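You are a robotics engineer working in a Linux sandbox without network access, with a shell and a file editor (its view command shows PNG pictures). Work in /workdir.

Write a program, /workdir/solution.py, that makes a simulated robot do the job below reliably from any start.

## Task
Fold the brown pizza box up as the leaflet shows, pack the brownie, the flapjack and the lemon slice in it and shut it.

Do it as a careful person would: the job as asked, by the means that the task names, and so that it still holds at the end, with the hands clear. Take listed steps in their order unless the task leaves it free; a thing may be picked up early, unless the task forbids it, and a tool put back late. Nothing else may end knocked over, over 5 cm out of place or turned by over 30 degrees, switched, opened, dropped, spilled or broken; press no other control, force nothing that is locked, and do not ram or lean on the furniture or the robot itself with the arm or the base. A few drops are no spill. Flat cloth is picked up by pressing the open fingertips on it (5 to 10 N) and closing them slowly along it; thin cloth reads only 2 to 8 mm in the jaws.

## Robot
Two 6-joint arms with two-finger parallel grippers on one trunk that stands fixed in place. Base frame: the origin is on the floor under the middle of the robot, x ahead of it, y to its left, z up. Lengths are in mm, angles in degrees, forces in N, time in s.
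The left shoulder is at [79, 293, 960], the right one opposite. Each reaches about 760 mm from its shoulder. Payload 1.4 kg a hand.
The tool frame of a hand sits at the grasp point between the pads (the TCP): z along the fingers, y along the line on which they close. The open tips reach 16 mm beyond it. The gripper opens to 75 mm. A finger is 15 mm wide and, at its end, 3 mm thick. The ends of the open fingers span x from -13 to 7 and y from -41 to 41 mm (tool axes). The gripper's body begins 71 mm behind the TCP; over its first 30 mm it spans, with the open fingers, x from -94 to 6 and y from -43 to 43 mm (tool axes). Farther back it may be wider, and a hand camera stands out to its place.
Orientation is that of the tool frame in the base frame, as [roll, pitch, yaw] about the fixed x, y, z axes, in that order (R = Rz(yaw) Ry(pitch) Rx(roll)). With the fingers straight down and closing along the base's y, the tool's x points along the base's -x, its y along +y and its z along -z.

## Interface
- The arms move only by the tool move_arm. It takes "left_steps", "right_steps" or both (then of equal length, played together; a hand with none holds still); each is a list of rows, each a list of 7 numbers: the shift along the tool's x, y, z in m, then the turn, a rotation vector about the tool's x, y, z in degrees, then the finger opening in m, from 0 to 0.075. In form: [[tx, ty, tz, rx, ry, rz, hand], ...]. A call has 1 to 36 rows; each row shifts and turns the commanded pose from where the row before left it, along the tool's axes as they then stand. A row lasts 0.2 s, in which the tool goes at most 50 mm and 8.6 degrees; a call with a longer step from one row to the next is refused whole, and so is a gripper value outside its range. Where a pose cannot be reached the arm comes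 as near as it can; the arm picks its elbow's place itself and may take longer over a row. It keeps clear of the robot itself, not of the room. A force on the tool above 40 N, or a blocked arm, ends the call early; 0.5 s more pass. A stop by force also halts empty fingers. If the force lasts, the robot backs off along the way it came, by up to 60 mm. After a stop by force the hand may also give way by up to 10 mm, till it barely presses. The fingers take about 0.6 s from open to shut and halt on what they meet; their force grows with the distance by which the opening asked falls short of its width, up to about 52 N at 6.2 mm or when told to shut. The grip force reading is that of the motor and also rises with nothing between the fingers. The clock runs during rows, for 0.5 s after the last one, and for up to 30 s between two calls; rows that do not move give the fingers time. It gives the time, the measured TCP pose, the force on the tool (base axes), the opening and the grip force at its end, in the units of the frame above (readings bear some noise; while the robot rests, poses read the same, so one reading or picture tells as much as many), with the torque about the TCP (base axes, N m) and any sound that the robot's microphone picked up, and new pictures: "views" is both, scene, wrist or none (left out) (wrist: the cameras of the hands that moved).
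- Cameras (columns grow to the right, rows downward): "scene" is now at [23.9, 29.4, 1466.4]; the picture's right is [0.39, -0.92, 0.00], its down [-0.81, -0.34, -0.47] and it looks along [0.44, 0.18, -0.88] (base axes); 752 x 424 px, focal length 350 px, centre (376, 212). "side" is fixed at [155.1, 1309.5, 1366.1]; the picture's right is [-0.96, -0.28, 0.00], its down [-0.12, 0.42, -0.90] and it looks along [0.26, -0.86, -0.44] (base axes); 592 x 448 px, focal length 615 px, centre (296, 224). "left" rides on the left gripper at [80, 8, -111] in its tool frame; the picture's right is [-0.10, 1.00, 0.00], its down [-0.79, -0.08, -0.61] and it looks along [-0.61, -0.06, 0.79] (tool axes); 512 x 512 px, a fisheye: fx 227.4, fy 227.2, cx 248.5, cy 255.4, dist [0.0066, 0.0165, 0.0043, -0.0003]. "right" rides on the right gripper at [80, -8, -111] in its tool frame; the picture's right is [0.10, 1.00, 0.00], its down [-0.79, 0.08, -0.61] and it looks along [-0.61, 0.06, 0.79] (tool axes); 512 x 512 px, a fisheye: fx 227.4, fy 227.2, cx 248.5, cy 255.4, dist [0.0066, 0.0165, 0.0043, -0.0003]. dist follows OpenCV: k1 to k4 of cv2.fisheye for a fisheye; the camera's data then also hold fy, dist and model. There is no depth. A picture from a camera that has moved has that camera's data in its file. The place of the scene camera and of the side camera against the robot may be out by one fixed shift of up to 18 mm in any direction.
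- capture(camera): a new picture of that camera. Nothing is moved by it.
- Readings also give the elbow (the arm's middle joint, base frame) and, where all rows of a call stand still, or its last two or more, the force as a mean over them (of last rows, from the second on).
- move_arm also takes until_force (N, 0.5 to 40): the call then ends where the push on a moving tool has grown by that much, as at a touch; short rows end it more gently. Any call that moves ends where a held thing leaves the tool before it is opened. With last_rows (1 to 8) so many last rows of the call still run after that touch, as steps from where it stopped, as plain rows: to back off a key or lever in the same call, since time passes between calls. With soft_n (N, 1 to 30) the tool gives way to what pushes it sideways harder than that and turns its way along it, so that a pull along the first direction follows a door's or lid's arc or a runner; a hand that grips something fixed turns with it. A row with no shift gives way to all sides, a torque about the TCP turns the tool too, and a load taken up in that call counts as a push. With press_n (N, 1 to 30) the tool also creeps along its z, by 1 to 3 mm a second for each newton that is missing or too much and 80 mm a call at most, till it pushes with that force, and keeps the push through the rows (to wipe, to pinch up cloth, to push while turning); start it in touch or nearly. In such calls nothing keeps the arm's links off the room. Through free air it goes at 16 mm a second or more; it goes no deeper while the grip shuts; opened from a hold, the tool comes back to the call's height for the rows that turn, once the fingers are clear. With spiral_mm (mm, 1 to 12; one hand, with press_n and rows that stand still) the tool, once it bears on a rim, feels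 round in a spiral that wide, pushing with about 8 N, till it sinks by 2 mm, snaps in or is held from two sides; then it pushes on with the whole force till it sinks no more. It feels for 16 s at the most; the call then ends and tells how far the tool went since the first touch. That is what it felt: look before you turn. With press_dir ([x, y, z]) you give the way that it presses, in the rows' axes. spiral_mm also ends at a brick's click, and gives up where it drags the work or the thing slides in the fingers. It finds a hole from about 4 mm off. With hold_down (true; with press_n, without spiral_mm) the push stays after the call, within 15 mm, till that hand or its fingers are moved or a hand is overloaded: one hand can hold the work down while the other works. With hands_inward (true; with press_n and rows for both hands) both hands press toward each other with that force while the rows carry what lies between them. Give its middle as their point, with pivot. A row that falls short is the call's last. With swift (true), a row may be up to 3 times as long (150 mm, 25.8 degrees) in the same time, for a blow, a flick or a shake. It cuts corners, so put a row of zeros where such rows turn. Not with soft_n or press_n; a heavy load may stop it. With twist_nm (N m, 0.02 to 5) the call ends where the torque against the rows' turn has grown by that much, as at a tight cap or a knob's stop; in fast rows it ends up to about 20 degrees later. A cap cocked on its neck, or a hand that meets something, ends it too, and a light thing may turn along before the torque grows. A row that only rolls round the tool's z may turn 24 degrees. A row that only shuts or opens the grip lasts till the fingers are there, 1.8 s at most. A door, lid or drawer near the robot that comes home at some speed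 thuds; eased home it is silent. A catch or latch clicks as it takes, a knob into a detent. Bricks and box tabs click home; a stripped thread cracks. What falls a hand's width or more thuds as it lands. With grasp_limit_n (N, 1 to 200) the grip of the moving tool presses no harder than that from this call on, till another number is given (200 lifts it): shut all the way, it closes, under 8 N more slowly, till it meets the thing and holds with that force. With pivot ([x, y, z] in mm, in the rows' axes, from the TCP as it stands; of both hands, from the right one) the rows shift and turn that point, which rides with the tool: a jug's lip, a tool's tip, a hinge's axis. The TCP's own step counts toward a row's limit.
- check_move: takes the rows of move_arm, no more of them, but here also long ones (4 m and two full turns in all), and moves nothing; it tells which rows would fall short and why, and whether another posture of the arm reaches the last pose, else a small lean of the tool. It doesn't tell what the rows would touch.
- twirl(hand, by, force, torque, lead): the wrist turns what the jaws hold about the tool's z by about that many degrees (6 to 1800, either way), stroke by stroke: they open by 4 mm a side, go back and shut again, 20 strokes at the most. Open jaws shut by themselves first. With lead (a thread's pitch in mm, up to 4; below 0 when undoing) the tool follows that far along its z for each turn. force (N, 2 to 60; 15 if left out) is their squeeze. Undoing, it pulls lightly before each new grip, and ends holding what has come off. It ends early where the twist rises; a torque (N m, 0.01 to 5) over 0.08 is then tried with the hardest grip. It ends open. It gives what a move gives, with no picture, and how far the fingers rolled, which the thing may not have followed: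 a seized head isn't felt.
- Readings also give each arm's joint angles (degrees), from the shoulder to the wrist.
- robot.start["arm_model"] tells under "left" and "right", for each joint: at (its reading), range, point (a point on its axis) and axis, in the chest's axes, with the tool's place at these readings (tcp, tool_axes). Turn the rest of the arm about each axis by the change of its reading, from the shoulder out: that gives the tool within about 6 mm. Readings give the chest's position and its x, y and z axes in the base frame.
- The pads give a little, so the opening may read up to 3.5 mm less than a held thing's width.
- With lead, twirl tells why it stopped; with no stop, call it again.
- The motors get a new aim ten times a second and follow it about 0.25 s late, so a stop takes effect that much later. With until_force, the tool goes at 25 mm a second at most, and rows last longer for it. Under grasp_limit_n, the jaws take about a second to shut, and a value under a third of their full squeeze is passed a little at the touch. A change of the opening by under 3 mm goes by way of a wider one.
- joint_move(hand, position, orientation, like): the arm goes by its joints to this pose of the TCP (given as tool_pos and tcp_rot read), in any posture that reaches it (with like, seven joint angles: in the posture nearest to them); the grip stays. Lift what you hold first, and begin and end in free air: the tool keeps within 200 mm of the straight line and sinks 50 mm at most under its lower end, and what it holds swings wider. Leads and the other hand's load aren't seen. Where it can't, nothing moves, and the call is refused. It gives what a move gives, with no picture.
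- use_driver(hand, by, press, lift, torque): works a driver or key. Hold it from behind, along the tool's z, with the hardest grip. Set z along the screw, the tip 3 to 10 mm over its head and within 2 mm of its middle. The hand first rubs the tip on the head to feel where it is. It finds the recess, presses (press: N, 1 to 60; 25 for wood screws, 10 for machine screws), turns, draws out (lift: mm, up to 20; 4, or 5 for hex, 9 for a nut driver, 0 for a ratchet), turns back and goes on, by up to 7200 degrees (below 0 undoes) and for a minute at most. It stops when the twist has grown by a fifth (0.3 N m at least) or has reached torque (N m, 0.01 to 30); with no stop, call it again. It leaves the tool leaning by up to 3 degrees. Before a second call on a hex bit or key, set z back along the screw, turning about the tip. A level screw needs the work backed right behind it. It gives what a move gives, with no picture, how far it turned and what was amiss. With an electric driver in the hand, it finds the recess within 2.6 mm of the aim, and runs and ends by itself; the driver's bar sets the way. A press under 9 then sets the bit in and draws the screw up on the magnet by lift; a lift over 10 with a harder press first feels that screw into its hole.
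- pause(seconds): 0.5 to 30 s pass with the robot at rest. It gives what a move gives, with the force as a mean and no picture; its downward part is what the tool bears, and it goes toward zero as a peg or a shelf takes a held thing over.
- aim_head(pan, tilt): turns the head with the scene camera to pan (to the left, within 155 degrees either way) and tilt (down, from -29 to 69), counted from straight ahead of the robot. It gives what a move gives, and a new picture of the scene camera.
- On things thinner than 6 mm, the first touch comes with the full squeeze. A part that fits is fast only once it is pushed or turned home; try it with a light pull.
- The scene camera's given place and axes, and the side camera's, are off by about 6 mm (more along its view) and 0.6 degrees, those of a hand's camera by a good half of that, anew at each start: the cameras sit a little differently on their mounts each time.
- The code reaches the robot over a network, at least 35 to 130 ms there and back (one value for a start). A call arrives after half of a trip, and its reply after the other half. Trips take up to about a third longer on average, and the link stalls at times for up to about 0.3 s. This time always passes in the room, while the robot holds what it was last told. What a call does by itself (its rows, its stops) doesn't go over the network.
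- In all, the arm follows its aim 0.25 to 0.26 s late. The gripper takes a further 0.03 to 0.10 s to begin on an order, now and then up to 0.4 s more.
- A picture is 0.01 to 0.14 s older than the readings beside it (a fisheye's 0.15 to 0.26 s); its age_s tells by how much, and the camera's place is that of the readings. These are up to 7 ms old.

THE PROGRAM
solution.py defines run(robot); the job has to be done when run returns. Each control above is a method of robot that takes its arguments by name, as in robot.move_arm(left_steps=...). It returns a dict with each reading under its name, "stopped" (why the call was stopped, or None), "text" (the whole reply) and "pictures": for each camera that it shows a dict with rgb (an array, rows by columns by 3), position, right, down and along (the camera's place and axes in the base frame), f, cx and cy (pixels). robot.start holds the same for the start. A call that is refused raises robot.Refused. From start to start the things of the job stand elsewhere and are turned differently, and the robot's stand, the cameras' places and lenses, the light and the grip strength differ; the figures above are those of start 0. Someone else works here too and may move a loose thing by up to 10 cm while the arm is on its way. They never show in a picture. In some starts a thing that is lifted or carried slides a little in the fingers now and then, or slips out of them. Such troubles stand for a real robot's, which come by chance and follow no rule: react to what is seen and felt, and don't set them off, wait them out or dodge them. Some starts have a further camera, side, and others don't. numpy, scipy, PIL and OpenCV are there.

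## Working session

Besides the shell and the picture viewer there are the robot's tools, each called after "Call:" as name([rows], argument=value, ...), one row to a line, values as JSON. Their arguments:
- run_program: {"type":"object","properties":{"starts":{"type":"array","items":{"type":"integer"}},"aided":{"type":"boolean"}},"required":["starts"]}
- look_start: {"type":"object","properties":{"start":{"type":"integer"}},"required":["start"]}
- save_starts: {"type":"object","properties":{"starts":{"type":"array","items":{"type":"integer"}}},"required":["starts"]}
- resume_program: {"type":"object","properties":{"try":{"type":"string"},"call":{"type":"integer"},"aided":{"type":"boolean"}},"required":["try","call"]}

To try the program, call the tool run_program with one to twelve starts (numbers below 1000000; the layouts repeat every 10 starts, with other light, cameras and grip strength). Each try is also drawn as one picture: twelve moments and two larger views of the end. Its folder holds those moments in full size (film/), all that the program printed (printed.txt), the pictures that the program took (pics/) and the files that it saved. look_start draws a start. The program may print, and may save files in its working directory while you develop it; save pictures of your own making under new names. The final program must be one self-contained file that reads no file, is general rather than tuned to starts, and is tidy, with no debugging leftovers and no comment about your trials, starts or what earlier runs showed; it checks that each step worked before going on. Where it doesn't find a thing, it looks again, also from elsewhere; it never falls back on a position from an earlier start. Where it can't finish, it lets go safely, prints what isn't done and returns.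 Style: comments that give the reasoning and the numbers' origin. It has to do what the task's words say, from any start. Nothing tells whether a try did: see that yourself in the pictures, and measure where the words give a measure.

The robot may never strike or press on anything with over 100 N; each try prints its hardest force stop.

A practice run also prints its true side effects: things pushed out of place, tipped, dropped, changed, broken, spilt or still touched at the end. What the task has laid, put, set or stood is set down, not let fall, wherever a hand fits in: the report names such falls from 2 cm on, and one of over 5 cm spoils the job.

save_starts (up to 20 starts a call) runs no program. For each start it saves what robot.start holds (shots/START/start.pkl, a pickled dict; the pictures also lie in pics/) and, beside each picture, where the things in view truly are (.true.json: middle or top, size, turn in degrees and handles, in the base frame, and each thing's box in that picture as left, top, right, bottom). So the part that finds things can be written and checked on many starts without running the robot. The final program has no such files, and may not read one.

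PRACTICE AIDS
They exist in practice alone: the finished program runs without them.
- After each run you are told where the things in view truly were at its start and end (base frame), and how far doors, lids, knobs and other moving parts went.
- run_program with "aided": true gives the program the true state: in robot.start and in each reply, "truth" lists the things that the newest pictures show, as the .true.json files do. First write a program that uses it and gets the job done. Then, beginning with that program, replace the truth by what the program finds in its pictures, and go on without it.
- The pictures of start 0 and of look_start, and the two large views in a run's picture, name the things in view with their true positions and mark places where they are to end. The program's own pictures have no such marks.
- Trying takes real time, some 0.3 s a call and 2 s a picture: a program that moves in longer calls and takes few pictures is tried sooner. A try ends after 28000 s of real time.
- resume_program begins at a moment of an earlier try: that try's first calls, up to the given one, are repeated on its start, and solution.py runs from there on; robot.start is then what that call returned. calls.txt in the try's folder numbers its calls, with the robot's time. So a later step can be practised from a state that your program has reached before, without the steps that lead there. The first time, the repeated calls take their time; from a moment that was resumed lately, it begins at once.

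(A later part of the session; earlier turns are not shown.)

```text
truly, parts that move: brown pizza box left front ear turns from 90 (shut) to 0 (open) degrees: -0 at the start, -22.8 to 148.3 on the way, 89.6 at the end; brown pizza box left side turns from 90 (shut) to 0 (open) degrees: 0 at the start, 0 to 144.4 on the way, 89.5 at the end; brown pizza box front wall turns from 90 (shut) to 0 (open) degrees: -0 at the start, -0 to 90.6 on the way, 89.5 at the end; brown pizza box wall top turns from 90 (shut) to 0 (open) degrees: -0 at the start, -0.2 to 98.2 on the way, 80.7 at the end; brown pizza box inner wall turns from 90 (shut) to 0 (open) degrees: -0 at the start, -0 to 108.7 on the way, 98.5 at the end; brown pizza box left back ear turns from 90 (shut) to 0 (open) degrees: 0 at the start, -22.8 to 151 on the way, 89.6 at the end; brown pizza box back wall turns from 90 (shut) to 0 (open) degrees: -0 at the start, -1.9 to 90.5 on the way, 89.1 at the end; brown pizza box right front ear turns from 90 (shut) to 0 (open) degrees: -0 at the start, -22.5 to 149 on the way, 89.6 at the end
The box is folded, packed and shut.

start 111: the program ran to its end; ended at 1039 s after 473 calls; force stops 0; side effects: none; picture: runs/082_start111/film.png
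truly, at the start (base frame, mm): brown pizza box middle [496.0, 136.0, 741.0], turned 2.0 degrees; brownie middle [418.0, -224.0, 750.0], turned 92.0 degrees; brown pizza box inside top [496.0, 137.0, 743.0], turned 2.0 degrees; flapjack middle [545.0, -190.0, 750.0], turned 36.0 degrees; lemon slice middle [711.0, -198.0, 750.0], turned 18.0 degrees; brown pizza box left front ear middle [381.0, 10.0, 741.0], turned to -0.0 degrees (shut 90.0, open 0.0); brown pizza box left side middle [378.0, 132.0, 741.0], turned to 0.0 degrees (shut 90.0, open 0.0); brown pizza box left back ear middle [374.0, 255.0, 741.0], turned to 0.0 degrees (shut 90.0, open 0.0); brown pizza box front wall middle [499.0, 13.0, 741.0], turned to -0.0 degrees (shut 90.0, open 0.0); brown pizza box wall top middle [500.0, -17.0, 741.0], turned to -0.0 degrees (shut 90.0, open 0.0); brown pizza box inner wall middle [501.0, -47.0, 741.0], turned to -0.0 degrees (shut 90.0, open 0.0); brown pizza box back wall middle [492.0, 259.0, 741.0], turned to -0.0 degrees (shut 90.0, open 0.0); brown pizza box left lid wing middle [381.0, 377.0, 741.0], turned to 0.0 degrees (shut 90.0, open 0.0); brown pizza box right front ear middle [617.0, 17.0, 741.0], turned to -0.0 degrees (shut 90.0, open 0.0); brown pizza box right side middle [614.0, 139.0, 741.0], turned to 0.0 degrees (shut 90.0, open 0.0); brown pizza box lid middle [489.0, 377.0, 741.0], turned to 0.0 degrees (shut 90.0, open 0.0)
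truly, at the end (base frame, mm): brown pizza box middle [448.0, 81.0, 741.0], turned 5.0 degrees; brownie middle [431.0, 142.0, 753.0], turned 2.0 degrees; brown pizza box inside top [448.0, 83.0, 743.0], turned 5.0 degrees; flapjack middle [434.0, 101.0, 753.0], turned 2.0 degrees; lemon slice middle [428.0, 39.0, 753.0], turned 6.0 degrees; brown pizza box left back ear middle [378.0, 169.0, 768.0], turned to 89.5 degrees (shut 90.0, open 0.0); brown pizza box back wall middle [440.0, 178.0, 768.0], turned to 88.6 degrees (shut 90.0, open 0.0); brown pizza box lid middle [448.0, 88.0, 791.0], turned to 93.5 degrees (shut 90.0, open 0.0); brown pizza box right back ear middle [502.0, 180.0, 768.0], turned to 89.5 degrees (shut 90.0, open 0.0); brown pizza box left lid wing middle [361.0, 77.0, 770.0], turned to 89.2 degrees (shut 90.0, open 0.0); brown pizza box left side middle [357.0, 73.0, 768.0], turned to 89.5 degrees (shut 90.0, open 0.0); brown pizza box right lid wing middle [535.0, 93.0, 770.0], turned to 89.8 degrees (shut 90.0, open 0.0); brown pizza box right side middle [540.0, 90.0, 768.0], turned to 89.5 degrees (shut 90.0, open 0.0); brown pizza box wall top middle [457.0, -12.0, 795.0], turned to 79.4 degrees (shut 90.0, open 0.0); brown pizza box left front ear middle [394.0, -17.0, 768.0], turned to 89.6 degrees (shut 90.0, open 0.0); brown pizza box lid flap middle [456.0, -4.0, 766.0], turned to 86.5 degrees (shut 90.0, open 0.0)
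truly, parts that move: brown pizza box left front ear turns from 90 (shut) to 0 (open) degrees: -0 at the start, -14.1 to 144.1 on the way, 89.6 at the end; brown pizza box left side turns from 90 (shut) to 0 (open) degrees: 0 at the start, 0 to 141.4 on the way, 89.5 at the end; brown pizza box left back ear turns from 90 (shut) to 0 (open) degrees: 0 at the start, -14 to 152.5 on the way, 89.5 at the end; brown pizza box front wall turns from 90 (shut) to 0 (open) degrees: -0 at the start, -0.1 to 90.6 on the way, 89.6 at the end; brown pizza box wall top turns from 90 (shut) to 0 (open) degrees: -0 at the start, -0.4 to 98.3 on the way, 79.4 at the end; brown pizza box inner wall turns from 90 (shut) to 0 (open) degrees: -0 at the start, -0 to 108.8 on the way, 99.7 at the end; brown pizza box back wall turns from 90 (shut) to 0 (open) degrees: -0 at the start, -1.8 to 90.5 on the way, 88.6 at the end; brown pizza box left lid wing turns from 90 (shut) to 0 (open) degrees: 0 at the start, -1.2 to 151.2 on the way, 89.2 at the end
The box is folded, packed and shut.
```

```bash
cd /workdir; ls runs | tail -15; md5sum solution.py; ls runs/082_start105; ls runs/082_start105/film; for s in 100 101 102 103 104 105 106 107 108 109 110 111; do echo "== $s"; cat runs/082_start$s/printed.txt; done; cp solution.py /workdir/solution_082.py
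```

```text
081_start89
081_start90
081_start91
082_start100
082_start101
082_start102
082_start103
082_start104
082_start105
082_start106
082_start107
082_start108
082_start109
082_start110
082_start111
d8b52ba54971592e1225cb8074db941c  solution.py
calls.txt
film
film.png
pics
printed.txt
solution.py
00_0s.png
01_35s.png
02_77s.png
03_124s.png
04_188s.png
05_283s.png
06_453s.png
07_571s.png
08_704s.png
09_877s.png
10_1039s.png
11_1171s.png
== 100
The box is folded, packed and shut.
== 101
The box is folded, packed and shut.
== 102
The box is folded, packed and shut.
== 103
The box is folded, packed and shut.
== 104
The box is folded, packed and shut.
== 105
moving the lemon slice aside: a move was cut short: stopped in row 8 (right hand): the held thing left the tool; the commanded pose is now the measured one
locking the front wall: a move was cut short: stopped in row 5 (right hand): the force on the tool passed its limit at 40 N (the readings are from after the stop); the commanded pose is now the measured one
The box is folded, packed and shut.
== 106
The box is folded, packed and shut.
== 107
locking the front wall: the finger slipped off the inner wall
The box is folded, packed and shut.
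== 108
moving the flapjack aside: a move was cut short: stopped in row 8 (right hand): the held thing left the tool; the commanded pose is now the measured one
moving the flapjack aside: a move was cut short: stopped in row 8 (right hand): the held thing left the tool; the commanded pose is now the measured one
The box is folded, packed and shut.
== 109
The box is folded, packed and shut.
== 110
The box is folded, packed and shut.
== 111
The box is folded, packed and shut.
```

View /workdir/runs/082_start105/film.png

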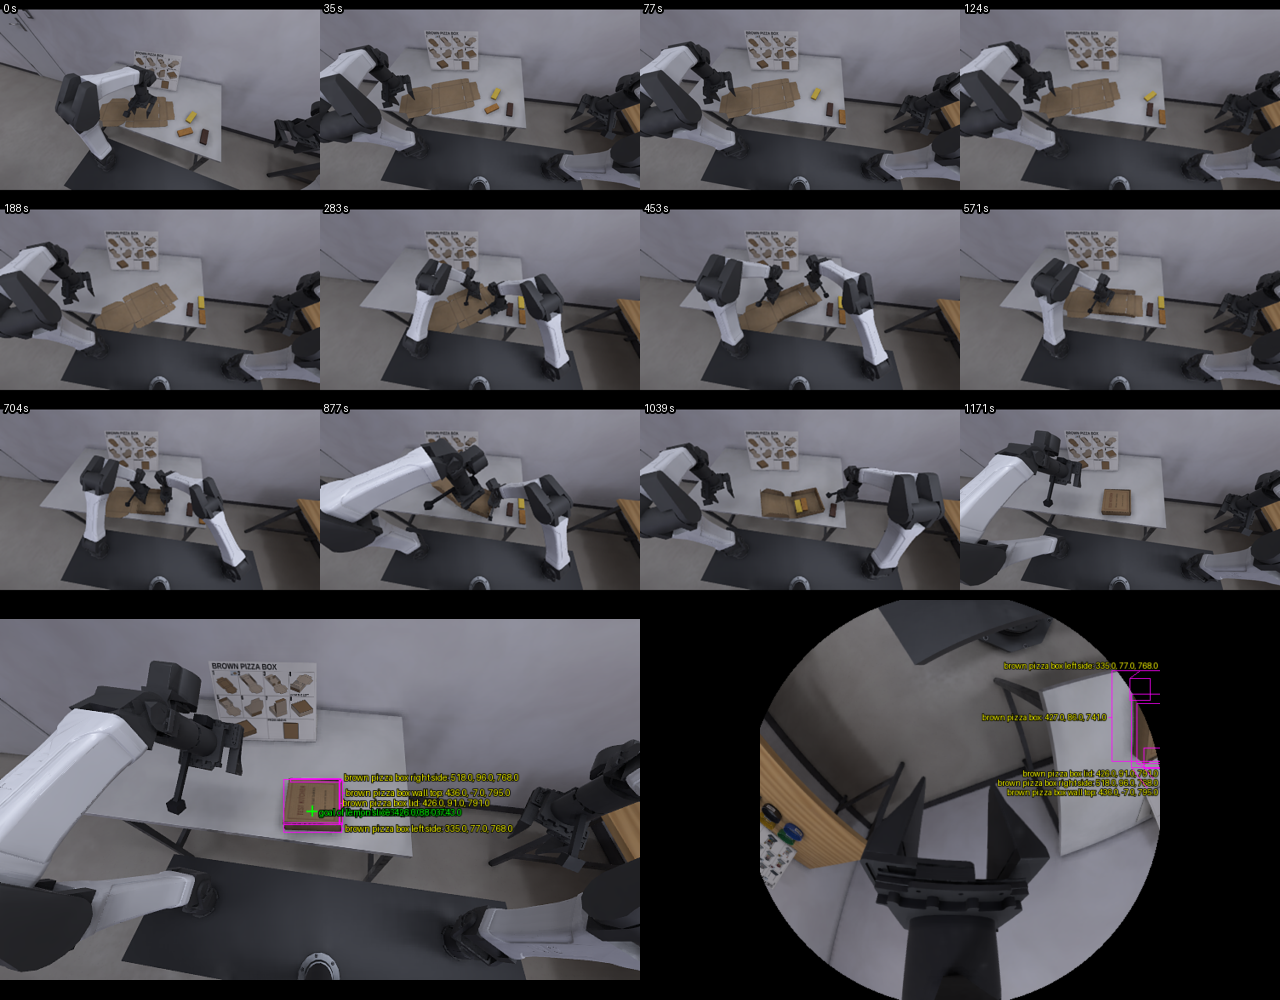

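View /workdir/runs/082_start108/film.png

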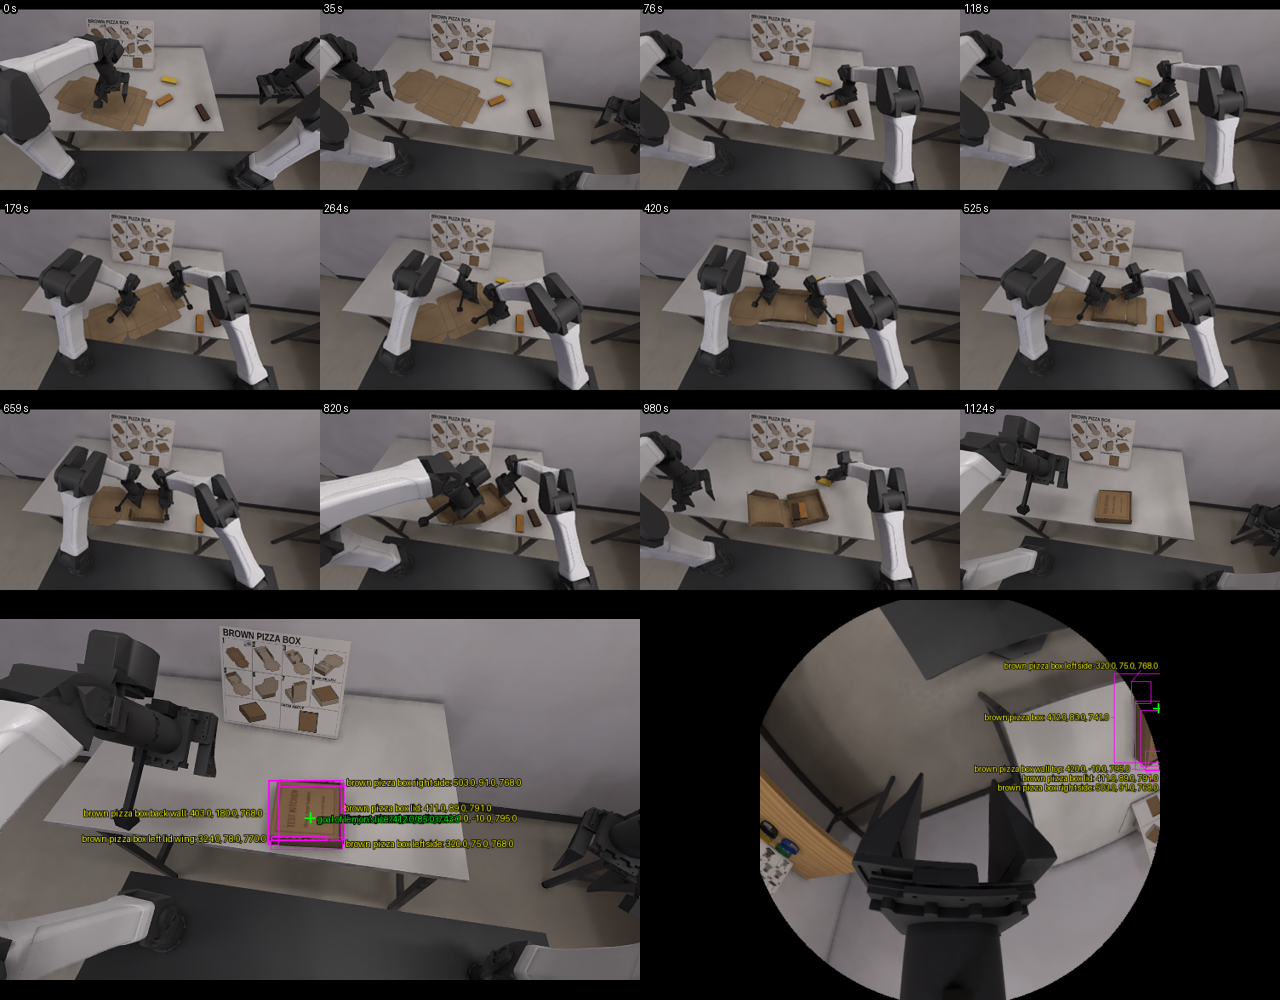

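```bash
cd /workdir; cat > /tmp/ends.py <<'E'
import sys, glob, cv2, numpy as np
run = sys.argv[1]
tiles=[]
for d in sorted(glob.glob(f'/workdir/runs/{run}_start*')):
    f = sorted(glob.glob(d+'/film/*.png'))[-1]
    im = cv2.imread(f)
    h,w = im.shape[:2]
    c = im[int(h*.33):int(h*.75), int(w*.36):int(w*.64)]
    c = cv2.resize(c,(400,338),interpolation=cv2.INTER_CUBIC)
    cv2.putText(c,d.split('start')[-1],(5,20),0,.7,(0,255,255),2)
    tiles.append(c)
while len(tiles)%4: tiles.append(np.zeros_like(tiles[0]))
cv2.imwrite('/workdir/tmp/ends.png', np.vstack([np.hstack(tiles[i:i+4]) for i in range(0,len(tiles),4)]))
E
python3 /tmp/ends.py 082; grep -c -i "click" runs/082_start1*/calls.txt; head -c 600 runs/082_start100/calls.txt
```

```text
runs/082_start100/calls.txt:0
runs/082_start101/calls.txt:0
runs/082_start102/calls.txt:0
runs/082_start103/calls.txt:0
runs/082_start104/calls.txt:0
runs/082_start105/calls.txt:0
runs/082_start106/calls.txt:0
runs/082_start107/calls.txt:0
runs/082_start108/calls.txt:0
runs/082_start109/calls.txt:0
runs/082_start110/calls.txt:0
runs/082_start111/calls.txt:0
1 2.4 s move_arm
2 3.6 s aim_head
3 4.6 s move_arm
4 4.7 s capture
5 7.1 s move_arm
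6 7.2 s capture
7 10.2 s move_arm
8 10.3 s capture
9 14.9 s move_arm
10 15.0 s capture
11 17.6 s move_arm
12 22.8 s move_arm
13 22.9 s capture
14 25.5 s move_arm
15 25.6 s capture
16 29.6 s move_arm
17 29.7 s capture
18 35.1 s move_arm
19 35.2 s capture
20 37.4 s move_arm
21 38.4 s move_arm
22 38.5 s capture
23 44.1 s move_arm
24 44.2 s capture
25 45.6 s move_arm
26 46.8 s move_arm
27 48.0 s move_arm
28 49.2 s move_arm
29 49.3 s capture
30 51.2 s move_arm
31 52.4 s move_arm
32 53.6 s move_arm
33 54.8 s move_arm
```

View /workdir/tmp/ends.png

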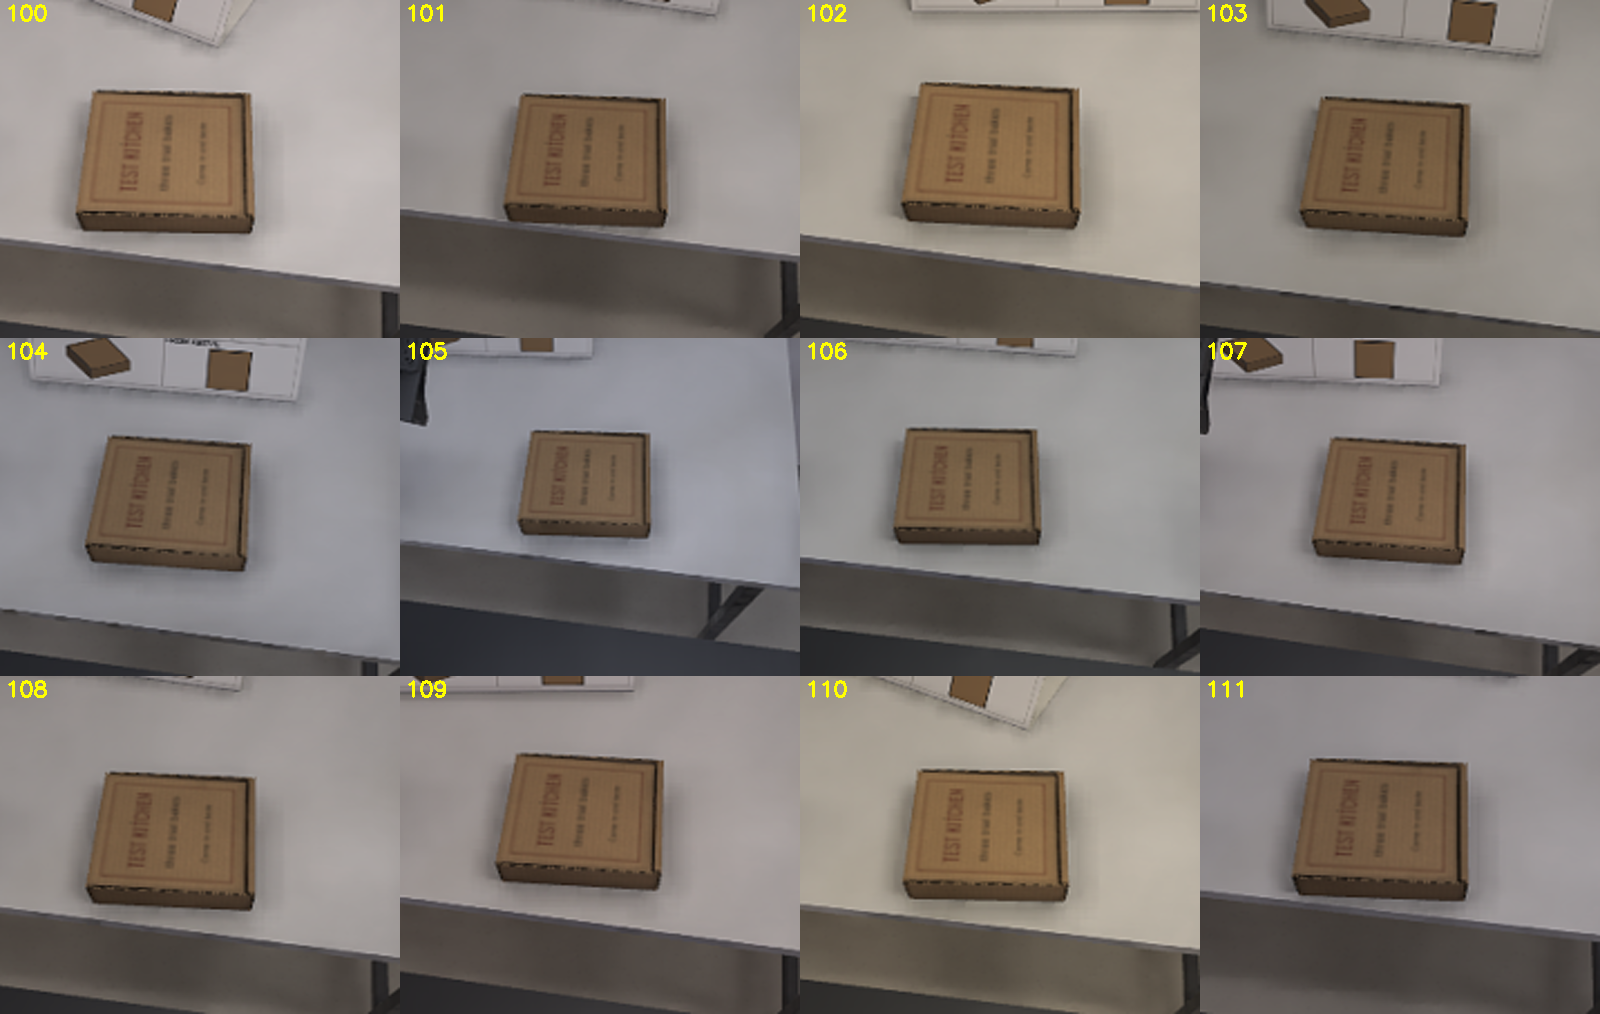

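Call:
run_program(starts=[2412,3513,4614,5715,6816,7917,8018,9119,10220,11321,12425,13527])

```text
start 2412: the program ran to its end; ended at 296 s after 147 calls; force stops 0; side effects: none; picture: runs/083_start2412/film.png
truly, at the start (base frame, mm): brown pizza box middle [497.0, 46.0, 741.0], turned 17.0 degrees; brownie middle [374.0, -317.0, 750.0], turned 42.0 degrees; brown pizza box inside top [497.0, 48.0, 743.0], turned 17.0 degrees; flapjack middle [518.0, -269.0, 750.0], turned 28.0 degrees; lemon slice middle [666.0, -298.0, 750.0], turned 90.0 degrees; brown pizza box left back ear middle [349.0, 129.0, 741.0], turned to 0.0 degrees (shut 90.0, open 0.0); brown pizza box left side middle [384.0, 12.0, 741.0], turned to 0.0 degrees (shut 90.0, open 0.0); brown pizza box left lid wing middle [324.0, 249.0, 741.0], turned to 0.0 degrees (shut 90.0, open 0.0); brown pizza box back wall middle [462.0, 164.0, 741.0], turned to -0.0 degrees (shut 90.0, open 0.0); brown pizza box left front ear middle [420.0, -105.0, 741.0], turned to -0.0 degrees (shut 90.0, open 0.0); brown pizza box lid middle [428.0, 277.0, 741.0], turned to 0.0 degrees (shut 90.0, open 0.0); brown pizza box inner wall middle [550.0, -129.0, 741.0], turned to -0.0 degrees (shut 90.0, open 0.0); brown pizza box front wall middle [533.0, -72.0, 741.0], turned to -0.0 degrees (shut 90.0, open 0.0); brown pizza box wall top middle [541.0, -101.0, 741.0], turned to -0.0 degrees (shut 90.0, open 0.0); brown pizza box right back ear middle [575.0, 197.0, 741.0], turned to 0.0 degrees (shut 90.0, open 0.0); brown pizza box right side middle [611.0, 80.0, 741.0], turned to 0.0 degrees (shut 90.0, open 0.0)
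truly, at the end (base frame, mm): brown pizza box middle [497.0, 46.0, 741.0], turned 17.0 degrees; brownie middle [374.0, -317.0, 750.0], turned 42.0 degrees; brown pizza box inside top [497.0, 48.0, 743.0], turned 17.0 degrees; flapjack middle [518.0, -269.0, 750.0], turned 28.0 degrees; lemon slice middle [666.0, -298.0, 750.0], turned 90.0 degrees; brown pizza box lid flap middle [395.0, 386.0, 741.0], turned to 0.0 degrees (shut 90.0, open 0.0); brown pizza box left lid wing middle [324.0, 249.0, 741.0], turned to 0.0 degrees (shut 90.0, open 0.0); brown pizza box lid middle [428.0, 277.0, 741.0], turned to 0.0 degrees (shut 90.0, open 0.0); brown pizza box right lid wing middle [530.0, 311.0, 741.0], turned to 0.0 degrees (shut 90.0, open 0.0); brown pizza box left back ear middle [349.0, 129.0, 741.0], turned to 0.0 degrees (shut 90.0, open 0.0); brown pizza box back wall middle [462.0, 164.0, 741.0], turned to -0.0 degrees (shut 90.0, open 0.0); brown pizza box left front ear middle [420.0, -105.0, 741.0], turned to -0.0 degrees (shut 90.0, open 0.0); brown pizza box right back ear middle [575.0, 197.0, 741.0], turned to 0.0 degrees (shut 90.0, open 0.0)
truly, parts that move: brown pizza box left back ear turns from 90 (shut) to 0 (open) degrees: 0 at the start, 0 to 0 on the way, 0 at the end; brown pizza box left side turns from 90 (shut) to 0 (open) degrees: 0 at the start, 0 to 0 on the way, 0 at the end; brown pizza box left lid wing turns from 90 (shut) to 0 (open) degrees: 0 at the start, 0 to 0 on the way, 0 at the end; brown pizza box back wall turns from 90 (shut) to 0 (open) degrees: -0 at the start, -0 to -0 on the way, -0 at the end; brown pizza box left front ear turns from 90 (shut) to 0 (open) degrees: -0 at the start, -0 to -0 on the way, -0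 at the end; brown pizza box lid turns from 90 (shut) to 0 (open) degrees: 0 at the start, 0 to 0 on the way, 0 at the end; brown pizza box inner wall turns from 90 (shut) to 0 (open) degrees: -0 at the start, -0 to -0 on the way, -0 at the end; brown pizza box front wall turns from 90 (shut) to 0 (open) degrees: -0 at the start, -0 to -0 on the way, -0 at the end
find the box: the hand cameras do not find the flat box
find the box: the hand cameras do not find the flat box
find the box: the hand cameras do not find the flat box
Not done: find the box; make room for folding; slide the flat box into reach; fold the sides up; fold the ears in; roll the front wall over the ears; raise the back wall and the lid; fold in the lid's wings and flap; pack the cakes; shut the lid

start 3513: the program ran to its end; ended at 982 s after 447 calls; force stops 0; side effects: none; picture: runs/083_start3513/film.png
truly, at the start (base frame, mm): brown pizza box middle [457.0, 71.0, 741.0], turned 22.0 degrees; brownie middle [300.0, -272.0, 750.0], turned 165.0 degrees; brown pizza box inside top [456.0, 73.0, 743.0], turned 22.0 degrees; flapjack middle [467.0, -188.0, 750.0], turned -166.0 degrees; lemon slice middle [460.0, -303.0, 750.0], turned -168.0 degrees; brown pizza box left side middle [348.0, 26.0, 741.0], turned to 0.0 degrees (shut 90.0, open 0.0); brown pizza box left back ear middle [301.0, 140.0, 741.0], turned to 0.0 degrees (shut 90.0, open 0.0); brown pizza box left front ear middle [394.0, -87.0, 741.0], turned to -0.0 degrees (shut 90.0, open 0.0); brown pizza box back wall middle [410.0, 185.0, 741.0], turned to -0.0 degrees (shut 90.0, open 0.0); brown pizza box left lid wing middle [264.0, 257.0, 741.0], turned to 0.0 degrees (shut 90.0, open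 0.0); brown pizza box inner wall middle [526.0, -98.0, 741.0], turned to -0.0 degrees (shut 90.0, open 0.0); brown pizza box wall top middle [515.0, -70.0, 741.0], turned to -0.0 degrees (shut 90.0, open 0.0); brown pizza box front wall middle [504.0, -43.0, 741.0], turned to -0.0 degrees (shut 90.0, open 0.0); brown pizza box lid middle [365.0, 294.0, 741.0], turned to 0.0 degrees (shut 90.0, open 0.0); brown pizza box right side middle [566.0, 116.0, 741.0], turned to 0.0 degrees (shut 90.0, open 0.0); brown pizza box right back ear middle [520.0, 230.0, 741.0], turned to 0.0 degrees (shut 90.0, open 0.0)
truly, at the end (base frame, mm): brown pizza box middle [424.0, 78.0, 741.0], turned 4.0 degrees; brownie middle [417.0, 39.0, 753.0], turned -176.0 degrees; brown pizza box inside top [424.0, 80.0, 743.0], turned 4.0 degrees; flapjack middle [415.0, 141.0, 753.0], turned 179.0 degrees; lemon slice middle [410.0, 98.0, 753.0], turned -177.0 degrees; brown pizza box left back ear middle [355.0, 165.0, 768.0], turned to 92.4 degrees (shut 90.0, open 0.0); brown pizza box back wall middle [416.0, 175.0, 768.0], turned to 89.0 degrees (shut 90.0, open 0.0); brown pizza box right back ear middle [479.0, 176.0, 768.0], turned to 89.5 degrees (shut 90.0, open 0.0); brown pizza box lid middle [423.0, 84.0, 791.0], turned to 93.1 degrees (shut 90.0, open 0.0); brown pizza box left lid wing middle [336.0, 75.0, 770.0], turned to 88.4 degrees (shut 90.0, open 0.0); brown pizza box left side middle [332.0, 71.0, 768.0], turned to 89.6 degrees (shut 90.0, open 0.0); brown pizza box right lid wing middle [511.0, 88.0, 770.0], turned to 89.2 degrees (shut 90.0, open 0.0); brown pizza box right side middle [515.0, 86.0, 768.0], turned to 89.5 degrees (shut 90.0, open 0.0); brown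 pizza box wall top middle [431.0, -15.0, 795.0], turned to 80.5 degrees (shut 90.0, open 0.0); brown pizza box left front ear middle [369.0, -19.0, 768.0], turned to 89.6 degrees (shut 90.0, open 0.0); brown pizza box lid flap middle [430.0, -7.0, 766.0], turned to 87.0 degrees (shut 90.0, open 0.0)
truly, parts that move: brown pizza box left side turns from 90 (shut) to 0 (open) degrees: 0 at the start, 0 to 145.4 on the way, 89.6 at the end; brown pizza box left back ear turns from 90 (shut) to 0 (open) degrees: 0 at the start, -25.4 to 161.1 on the way, 92.4 at the end; brown pizza box left front ear turns from 90 (shut) to 0 (open) degrees: -0 at the start, -25.4 to 142.2 on the way, 89.6 at the end; brown pizza box back wall turns from 90 (shut) to 0 (open) degrees: -0 at the start, -2.5 to 90.5 on the way, 89 at the end; brown pizza box left lid wing turns from 90 (shut) to 0 (open) degrees: 0 at the start, -0.9 to 149.2 on the way, 88.4 at the end; brown pizza box inner wall turns from 90 (shut) to 0 (open) degrees: -0 at the start, -0 to 110 on the way, 98.6 at the end; brown pizza box wall top turns from 90 (shut) to 0 (open) degrees: -0 at the start, -0.3 to 98.3 on the way, 80.5 at the end; brown pizza box front wall turns from 90 (shut) to 0 (open) degrees: -0 at the start, -0.1 to 90.6 on the way, 89.5 at the end
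The box is folded, packed and shut.

start 4614: the program ran to its end; ended at 1040 s after 474 calls; force stops 0; side effects: none; picture: runs/083_start4614/film.png
truly, at the start (base frame, mm): brown pizza box middle [389.0, 133.0, 741.0], turned -11.0 degrees; brownie middle [327.0, -164.0, 750.0], turned 137.0 degrees; brown pizza box inside top [389.0, 135.0, 743.0], turned -11.0 degrees; flapjack middle [475.0, -177.0, 750.0], turned 128.0 degrees; lemon slice middle [594.0, -144.0, 750.0], turned 126.0 degrees; brown pizza box left side middle [273.0, 156.0, 741.0], turned to 0.0 degrees (shut 90.0, open 0.0); brown pizza box left front ear middle [249.0, 35.0, 741.0], turned to -0.0 degrees (shut 90.0, open 0.0); brown pizza box front wall middle [365.0, 12.0, 741.0], turned to -0.0 degrees (shut 90.0, open 0.0); brown pizza box wall top middle [359.0, -17.0, 741.0], turned to -0.0 degrees (shut 90.0, open 0.0); brown pizza box left back ear middle [296.0, 276.0, 741.0], turned to 0.0 degrees (shut 90.0, open 0.0); brown pizza box back wall middle [412.0, 254.0, 741.0], turned to -0.0 degrees (shut 90.0, open 0.0); brown pizza box inner wall middle [353.0, -46.0, 741.0], turned to -0.0 degrees (shut 90.0, open 0.0); brown pizza box right side middle [505.0, 110.0, 741.0], turned to 0.0 degrees (shut 90.0, open 0.0); brown pizza box right front ear middle [481.0, -10.0, 741.0], turned to -0.0 degrees (shut 90.0, open 0.0); brown pizza box right back ear middle [528.0, 231.0, 741.0], turned to 0.0 degrees (shut 90.0, open 0.0); brown pizza box left lid wing middle [330.0, 394.0, 741.0], turned to 0.0 degrees (shut 90.0, open 0.0)
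truly, at the end (base frame, mm): brown pizza box middle [423.0, 83.0, 741.0], turned 5.0 degrees; brownie middle [410.0, 141.0, 753.0], turned -177.0 degrees; brown pizza box inside top [423.0, 85.0, 743.0], turned 5.0 degrees; flapjack middle [410.0, 100.0, 753.0], turned -177.0 degrees; lemon slice middle [407.0, 42.0, 753.0], turned -174.0 degrees; brown pizza box left back ear middle [352.0, 170.0, 768.0], turned to 89.5 degrees (shut 90.0, open 0.0); brown pizza box back wall middle [414.0, 180.0, 768.0], turned to 88.2 degrees (shut 90.0, open 0.0); brown pizza box right back ear middle [477.0, 182.0, 768.0], turned to 89.5 degrees (shut 90.0, open 0.0); brown pizza box lid middle [423.0, 90.0, 791.0], turned to 93.8 degrees (shut 90.0, open 0.0); brown pizza box left lid wing middle [336.0, 79.0, 770.0], turned to 89.4 degrees (shut 90.0, open 0.0); brown pizza box left side middle [332.0, 74.0, 768.0], turned to 89.6 degrees (shut 90.0, open 0.0); brown pizza box right lid wing middle [510.0, 95.0, 770.0], turned to 89.2 degrees (shut 90.0, open 0.0); brown pizza box right side middle [515.0, 92.0, 768.0], turned to 89.6 degrees (shut 90.0, open 0.0); brown pizza box wall top middle [432.0, -10.0, 795.0], turned to 80.4 degrees (shut 90.0, open 0.0); brown pizza box left front ear middle [370.0, -16.0, 768.0], turned to 89.6 degrees (shut 90.0, open 0.0); brown pizza box lid flap middle [431.0, -2.0, 766.0], turned to 86.1 degrees (shut 90.0, open 0.0)
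truly, parts that move: brown pizza box left side turns from 90 (shut) to 0 (open) degrees: 0 at the start, 0 to 145.3 on the way, 89.6 at the end; brown pizza box left front ear turns from 90 (shut) to 0 (open) degrees: -0 at the start, -25.2 to 143.6 on the way, 89.6 at the end; brown pizza box front wall turns from 90 (shut) to 0 (open) degrees: -0 at the start, -0.1 to 90.7 on the way, 89.5 at the end; brown pizza box wall top turns from 90 (shut) to 0 (open) degrees: -0 at the start, -0.2 to 98.3 on the way, 80.4 at the end; brown pizza box left back ear turns from 90 (shut) to 0 (open) degrees: 0 at the start, -25.1 to 151.3 on the way, 89.5 at the end; brown pizza box back wall turns from 90 (shut) to 0 (open) degrees: -0 at the start, -1.2 to 90.5 on the way, 88.2 at the end; brown pizza box inner wall turns from 90 (shut) to 0 (open) degrees: -0 at the start, -0 to 109.9 on the way, 98.8 at the end; brown pizza box right side turns from 90 (shut) to 0 (open) degrees: 0 at the start, 0 to 142.4 on the way, 89.6 at the end
The box is folded, packed and shut.

start 5715: the program ran to its end; ended at 1094 s after 501 calls; force stops 0; side effects: none; picture: runs/083_start5715/film.png
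truly, at the start (base frame, mm): brown pizza box middle [479.0, 292.0, 741.0], turned 21.0 degrees; brownie middle [408.0, -150.0, 750.0], turned -4.0 degrees; brown pizza box inside top [479.0, 294.0, 743.0], turned 21.0 degrees; flapjack middle [396.0, -24.0, 750.0], turned -55.0 degrees; lemon slice middle [528.0, -44.0, 750.0], turned 160.0 degrees; brown pizza box left side middle [369.0, 250.0, 741.0], turned to 0.0 degrees (shut 90.0, open 0.0); brown pizza box left back ear middle [325.0, 365.0, 741.0], turned to 0.0 degrees (shut 90.0, open 0.0); brown pizza box left front ear middle [413.0, 136.0, 741.0], turned to -0.0 degrees (shut 90.0, open 0.0); brown pizza box back wall middle [435.0, 407.0, 741.0], turned to -0.0 degrees (shut 90.0, open 0.0); brown pizza box front wall middle [523.0, 177.0, 741.0], turned to -0.0 degrees (shut 90.0, open 0.0); brown pizza box wall top middle [534.0, 149.0, 741.0], turned to -0.0 degrees (shut 90.0, open 0.0); brown pizza box left lid wing middle [291.0, 482.0, 741.0], turned to 0.0 degrees (shut 90.0, open 0.0); brown pizza box inner wall middle [544.0, 122.0, 741.0], turned to -0.0 degrees (shut 90.0, open 0.0); brown pizza box right side middle [590.0, 334.0, 741.0], turned to 0.0 degrees (shut 90.0, open 0.0); brown pizza box lid middle [393.0, 518.0, 741.0], turned to 0.0 degrees (shut 90.0, open 0.0); brown pizza box right back ear middle [546.0, 449.0, 741.0], turned to 0.0 degrees (shut 90.0, open 0.0)
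truly, at the end (base frame, mm): brown pizza box middle [423.0, 87.0, 741.0], turned 5.0 degrees; brownie middle [414.0, 45.0, 753.0], turned 5.0 degrees; brown pizza box inside top [422.0, 89.0, 743.0], turned 5.0 degrees; flapjack middle [410.0, 104.0, 753.0], turned -179.0 degrees; lemon slice middle [402.0, 148.0, 753.0], turned -177.0 degrees; brown pizza box left back ear middle [353.0, 175.0, 768.0], turned to 89.5 degrees (shut 90.0, open 0.0); brown pizza box back wall middle [415.0, 184.0, 768.0], turned to 88.7 degrees (shut 90.0, open 0.0); brown pizza box right back ear middle [477.0, 186.0, 768.0], turned to 89.5 degrees (shut 90.0, open 0.0); brown pizza box lid middle [422.0, 94.0, 791.0], turned to 93.4 degrees (shut 90.0, open 0.0); brown pizza box left lid wing middle [336.0, 84.0, 770.0], turned to 89.9 degrees (shut 90.0, open 0.0); brown pizza box left side middle [331.0, 80.0, 768.0], turned to 89.5 degrees (shut 90.0, open 0.0); brown pizza box right lid wing middle [509.0, 98.0, 770.0], turned to 89.9 degrees (shut 90.0, open 0.0); brown pizza box right side middle [514.0, 95.0, 768.0], turned to 89.5 degrees (shut 90.0, open 0.0); brown pizza box wall top middle [430.0, -6.0, 795.0], turned to 80.7 degrees (shut 90.0, open 0.0); brown pizza box left front ear middle [368.0, -11.0, 768.0], turned to 89.6 degrees (shut 90.0, open 0.0); brown pizza box lid flap middle [430.0, 2.0, 766.0], turned to 86.6 degrees (shut 90.0, open 0.0)
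truly, parts that move: brown pizza box left side turns from 90 (shut) to 0 (open) degrees: 0 at the start, 0 to 143.2 on the way, 89.5 at the end; brown pizza box left back ear turns from 90 (shut) to 0 (open) degrees: 0 at the start, -19.4 to 154.5 on the way, 89.5 at the end; brown pizza box left front ear turns from 90 (shut) to 0 (open) degrees: -0 at the start, -19.4 to 145.6 on the way, 89.6 at the end; brown pizza box back wall turns from 90 (shut) to 0 (open) degrees: -0 at the start, -1.3 to 90.5 on the way, 88.7 at the end; brown pizza box front wall turns from 90 (shut) to 0 (open) degrees: -0 at the start, -0.2 to 90.7 on the way, 89.5 at the end; brown pizza box wall top turns from 90 (shut) to 0 (open) degrees: -0 at the start, -0.2 to 98.1 on the way, 80.7 at the end; brown pizza box left lid wing turns from 90 (shut) to 0 (open) degrees: 0 at the start, -0.9 to 151.8 on the way, 89.9 at the end; brown pizza box inner wall turns from 90 (shut) to 0 (open) degrees: -0 at the start, -0 to 109.9 on the way, 98.4 at the end
The box is folded, packed and shut.

start 6816: the program ran to its end; ended at 1098 s after 496 calls; force stops 2, the hardest at 40 N; side effects: none; picture: runs/083_start6816/film.png
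truly, at the start (base frame, mm): brown pizza box middle [492.0, 44.0, 741.0], turned 18.0 degrees; brownie middle [371.0, -211.0, 750.0], turned 83.0 degrees; brown pizza box inside top [492.0, 46.0, 743.0], turned 18.0 degrees; flapjack middle [484.0, -273.0, 750.0], turned -77.0 degrees; lemon slice middle [611.0, -240.0, 750.0], turned 16.0 degrees; brown pizza box left back ear middle [342.0, 124.0, 741.0], turned to 0.0 degrees (shut 90.0, open 0.0); brown pizza box left side middle [380.0, 7.0, 741.0], turned to 0.0 degrees (shut 90.0, open 0.0); brown pizza box left front ear middle [418.0, -109.0, 741.0], turned to -0.0 degrees (shut 90.0, open 0.0); brown pizza box back wall middle [454.0, 161.0, 741.0], turned to -0.0 degrees (shut 90.0, open 0.0); brown pizza box left lid wing middle [314.0, 243.0, 741.0], turned to 0.0 degrees (shut 90.0, open 0.0); brown pizza box lid middle [417.0, 273.0, 741.0], turned to 0.0 degrees (shut 90.0, open 0.0); brown pizza box inner wall middle [549.0, -130.0, 741.0], turned to -0.0 degrees (shut 90.0, open 0.0); brown pizza box wall top middle [540.0, -102.0, 741.0], turned to -0.0 degrees (shut 90.0, open 0.0); brown pizza box front wall middle [531.0, -73.0, 741.0], turned to -0.0 degrees (shut 90.0, open 0.0); brown pizza box right back ear middle [567.0, 197.0, 741.0], turned to 0.0 degrees (shut 90.0, open 0.0); brown pizza box right side middle [605.0, 81.0, 741.0], turned to 0.0 degrees (shut 90.0, open 0.0)
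truly, at the end (base frame, mm): brown pizza box middle [436.0, 89.0, 741.0], turned 6.0 degrees; brownie middle [422.0, 147.0, 753.0], turned 2.0 degrees; brown pizza box inside top [436.0, 91.0, 743.0], turned 6.0 degrees; flapjack middle [422.0, 107.0, 753.0], turned 2.0 degrees; lemon slice middle [426.0, 48.0, 753.0], turned 5.0 degrees; brown pizza box left back ear middle [365.0, 173.0, 768.0], turned to 93.9 degrees (shut 90.0, open 0.0); brown pizza box back wall middle [427.0, 185.0, 768.0], turned to 89.6 degrees (shut 90.0, open 0.0); brown pizza box right back ear middle [489.0, 188.0, 768.0], turned to 89.6 degrees (shut 90.0, open 0.0); brown pizza box lid middle [436.0, 94.0, 791.0], turned to 92.4 degrees (shut 90.0, open 0.0); brown pizza box left lid wing middle [349.0, 83.0, 770.0], turned to 89.2 degrees (shut 90.0, open 0.0); brown pizza box left side middle [345.0, 80.0, 768.0], turned to 89.7 degrees (shut 90.0, open 0.0); brown pizza box right lid wing middle [523.0, 100.0, 770.0], turned to 89.2 degrees (shut 90.0, open 0.0); brown pizza box right side middle [527.0, 98.0, 768.0], turned to 89.5 degrees (shut 90.0, open 0.0); brown pizza box wall top middle [446.0, -4.0, 795.0], turned to 80.5 degrees (shut 90.0, open 0.0); brown pizza box left front ear middle [384.0, -10.0, 768.0], turned to 89.6 degrees (shut 90.0, open 0.0); brown pizza box lid flap middle [445.0, 3.0, 766.0], turned to 87.7 degrees (shut 90.0, open 0.0)
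truly, parts that move: brown pizza box left back ear turns from 90 (shut) to 0 (open) degrees: 0 at the start, -15.8 to 162.3 on the way, 93.9 at the end; brown pizza box left side turns from 90 (shut) to 0 (open) degrees: 0 at the start, 0 to 142 on the way, 89.7 at the end; brown pizza box left front ear turns from 90 (shut) to 0 (open) degrees: -0 at the start, -15.9 to 156.9 on the way, 89.6 at the end; brown pizza box back wall turns from 90 (shut) to 0 (open) degrees: -0 at the start, -2.4 to 90.5 on the way, 89.6 at the end; brown pizza box left lid wing turns from 90 (shut) to 0 (open) degrees: 0 at the start, -0.4 to 151.3 on the way, 89.2 at the end; brown pizza box lid turns from 90 (shut) to 0 (open) degrees: 0 at the start, -1.2 to 92.4 on the way, 92.4 at the end; brown pizza box inner wall turns from 90 (shut) to 0 (open) degrees: -0 at the start, -0 to 109.4 on the way, 98.6 at the end; brown pizza box wall top turns from 90 (shut) to 0 (open) degrees: -0 at the start, -0.3 to 97.8 on the way, 80.5 at the end
sliding the box: a move was cut short: stopped in row 12 (right hand): the force on the tool passed its limit at 40 N (the readings are from after the stop); the commanded pose is now the measured one
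packing the lemon slice: a move was cut short: stopped in row 4 (right hand): the force on the tool passed its limit at 40 N (the readings are from after the stop); the commanded pose is now the measured one
The box is folded, packed and shut.

start 7917: the program ran to its end; ended at 1169 s after 535 calls; force stops 0; side effects: none; picture: runs/083_start7917/film.png
truly, at the start (base frame, mm): brown pizza box middle [445.0, 280.0, 741.0], turned 12.0 degrees; brownie middle [331.0, -145.0, 750.0], turned -84.0 degrees; brown pizza box inside top [444.0, 282.0, 743.0], turned 12.0 degrees; flapjack middle [580.0, -146.0, 750.0], turned -82.0 degrees; lemon slice middle [432.0, -47.0, 750.0], turned 159.0 degrees; brown pizza box left side middle [329.0, 255.0, 741.0], turned to 0.0 degrees (shut 90.0, open 0.0); brown pizza box left front ear middle [355.0, 135.0, 741.0], turned to -0.0 degrees (shut 90.0, open 0.0); brown pizza box left back ear middle [304.0, 375.0, 741.0], turned to 0.0 degrees (shut 90.0, open 0.0); brown pizza box front wall middle [470.0, 159.0, 741.0], turned to -0.0 degrees (shut 90.0, open 0.0); brown pizza box wall top middle [477.0, 130.0, 741.0], turned to -0.0 degrees (shut 90.0, open 0.0); brown pizza box inner wall middle [483.0, 101.0, 741.0], turned to -0.0 degrees (shut 90.0, open 0.0); brown pizza box back wall middle [419.0, 400.0, 741.0], turned to -0.0 degrees (shut 90.0, open 0.0); brown pizza box left lid wing middle [288.0, 497.0, 741.0], turned to 0.0 degrees (shut 90.0, open 0.0); brown pizza box right side middle [560.0, 305.0, 741.0], turned to 0.0 degrees (shut 90.0, open 0.0); brown pizza box right front ear middle [586.0, 185.0, 741.0], turned to -0.0 degrees (shut 90.0, open 0.0); brown pizza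 box lid middle [394.0, 516.0, 741.0], turned to 0.0 degrees (shut 90.0, open 0.0)
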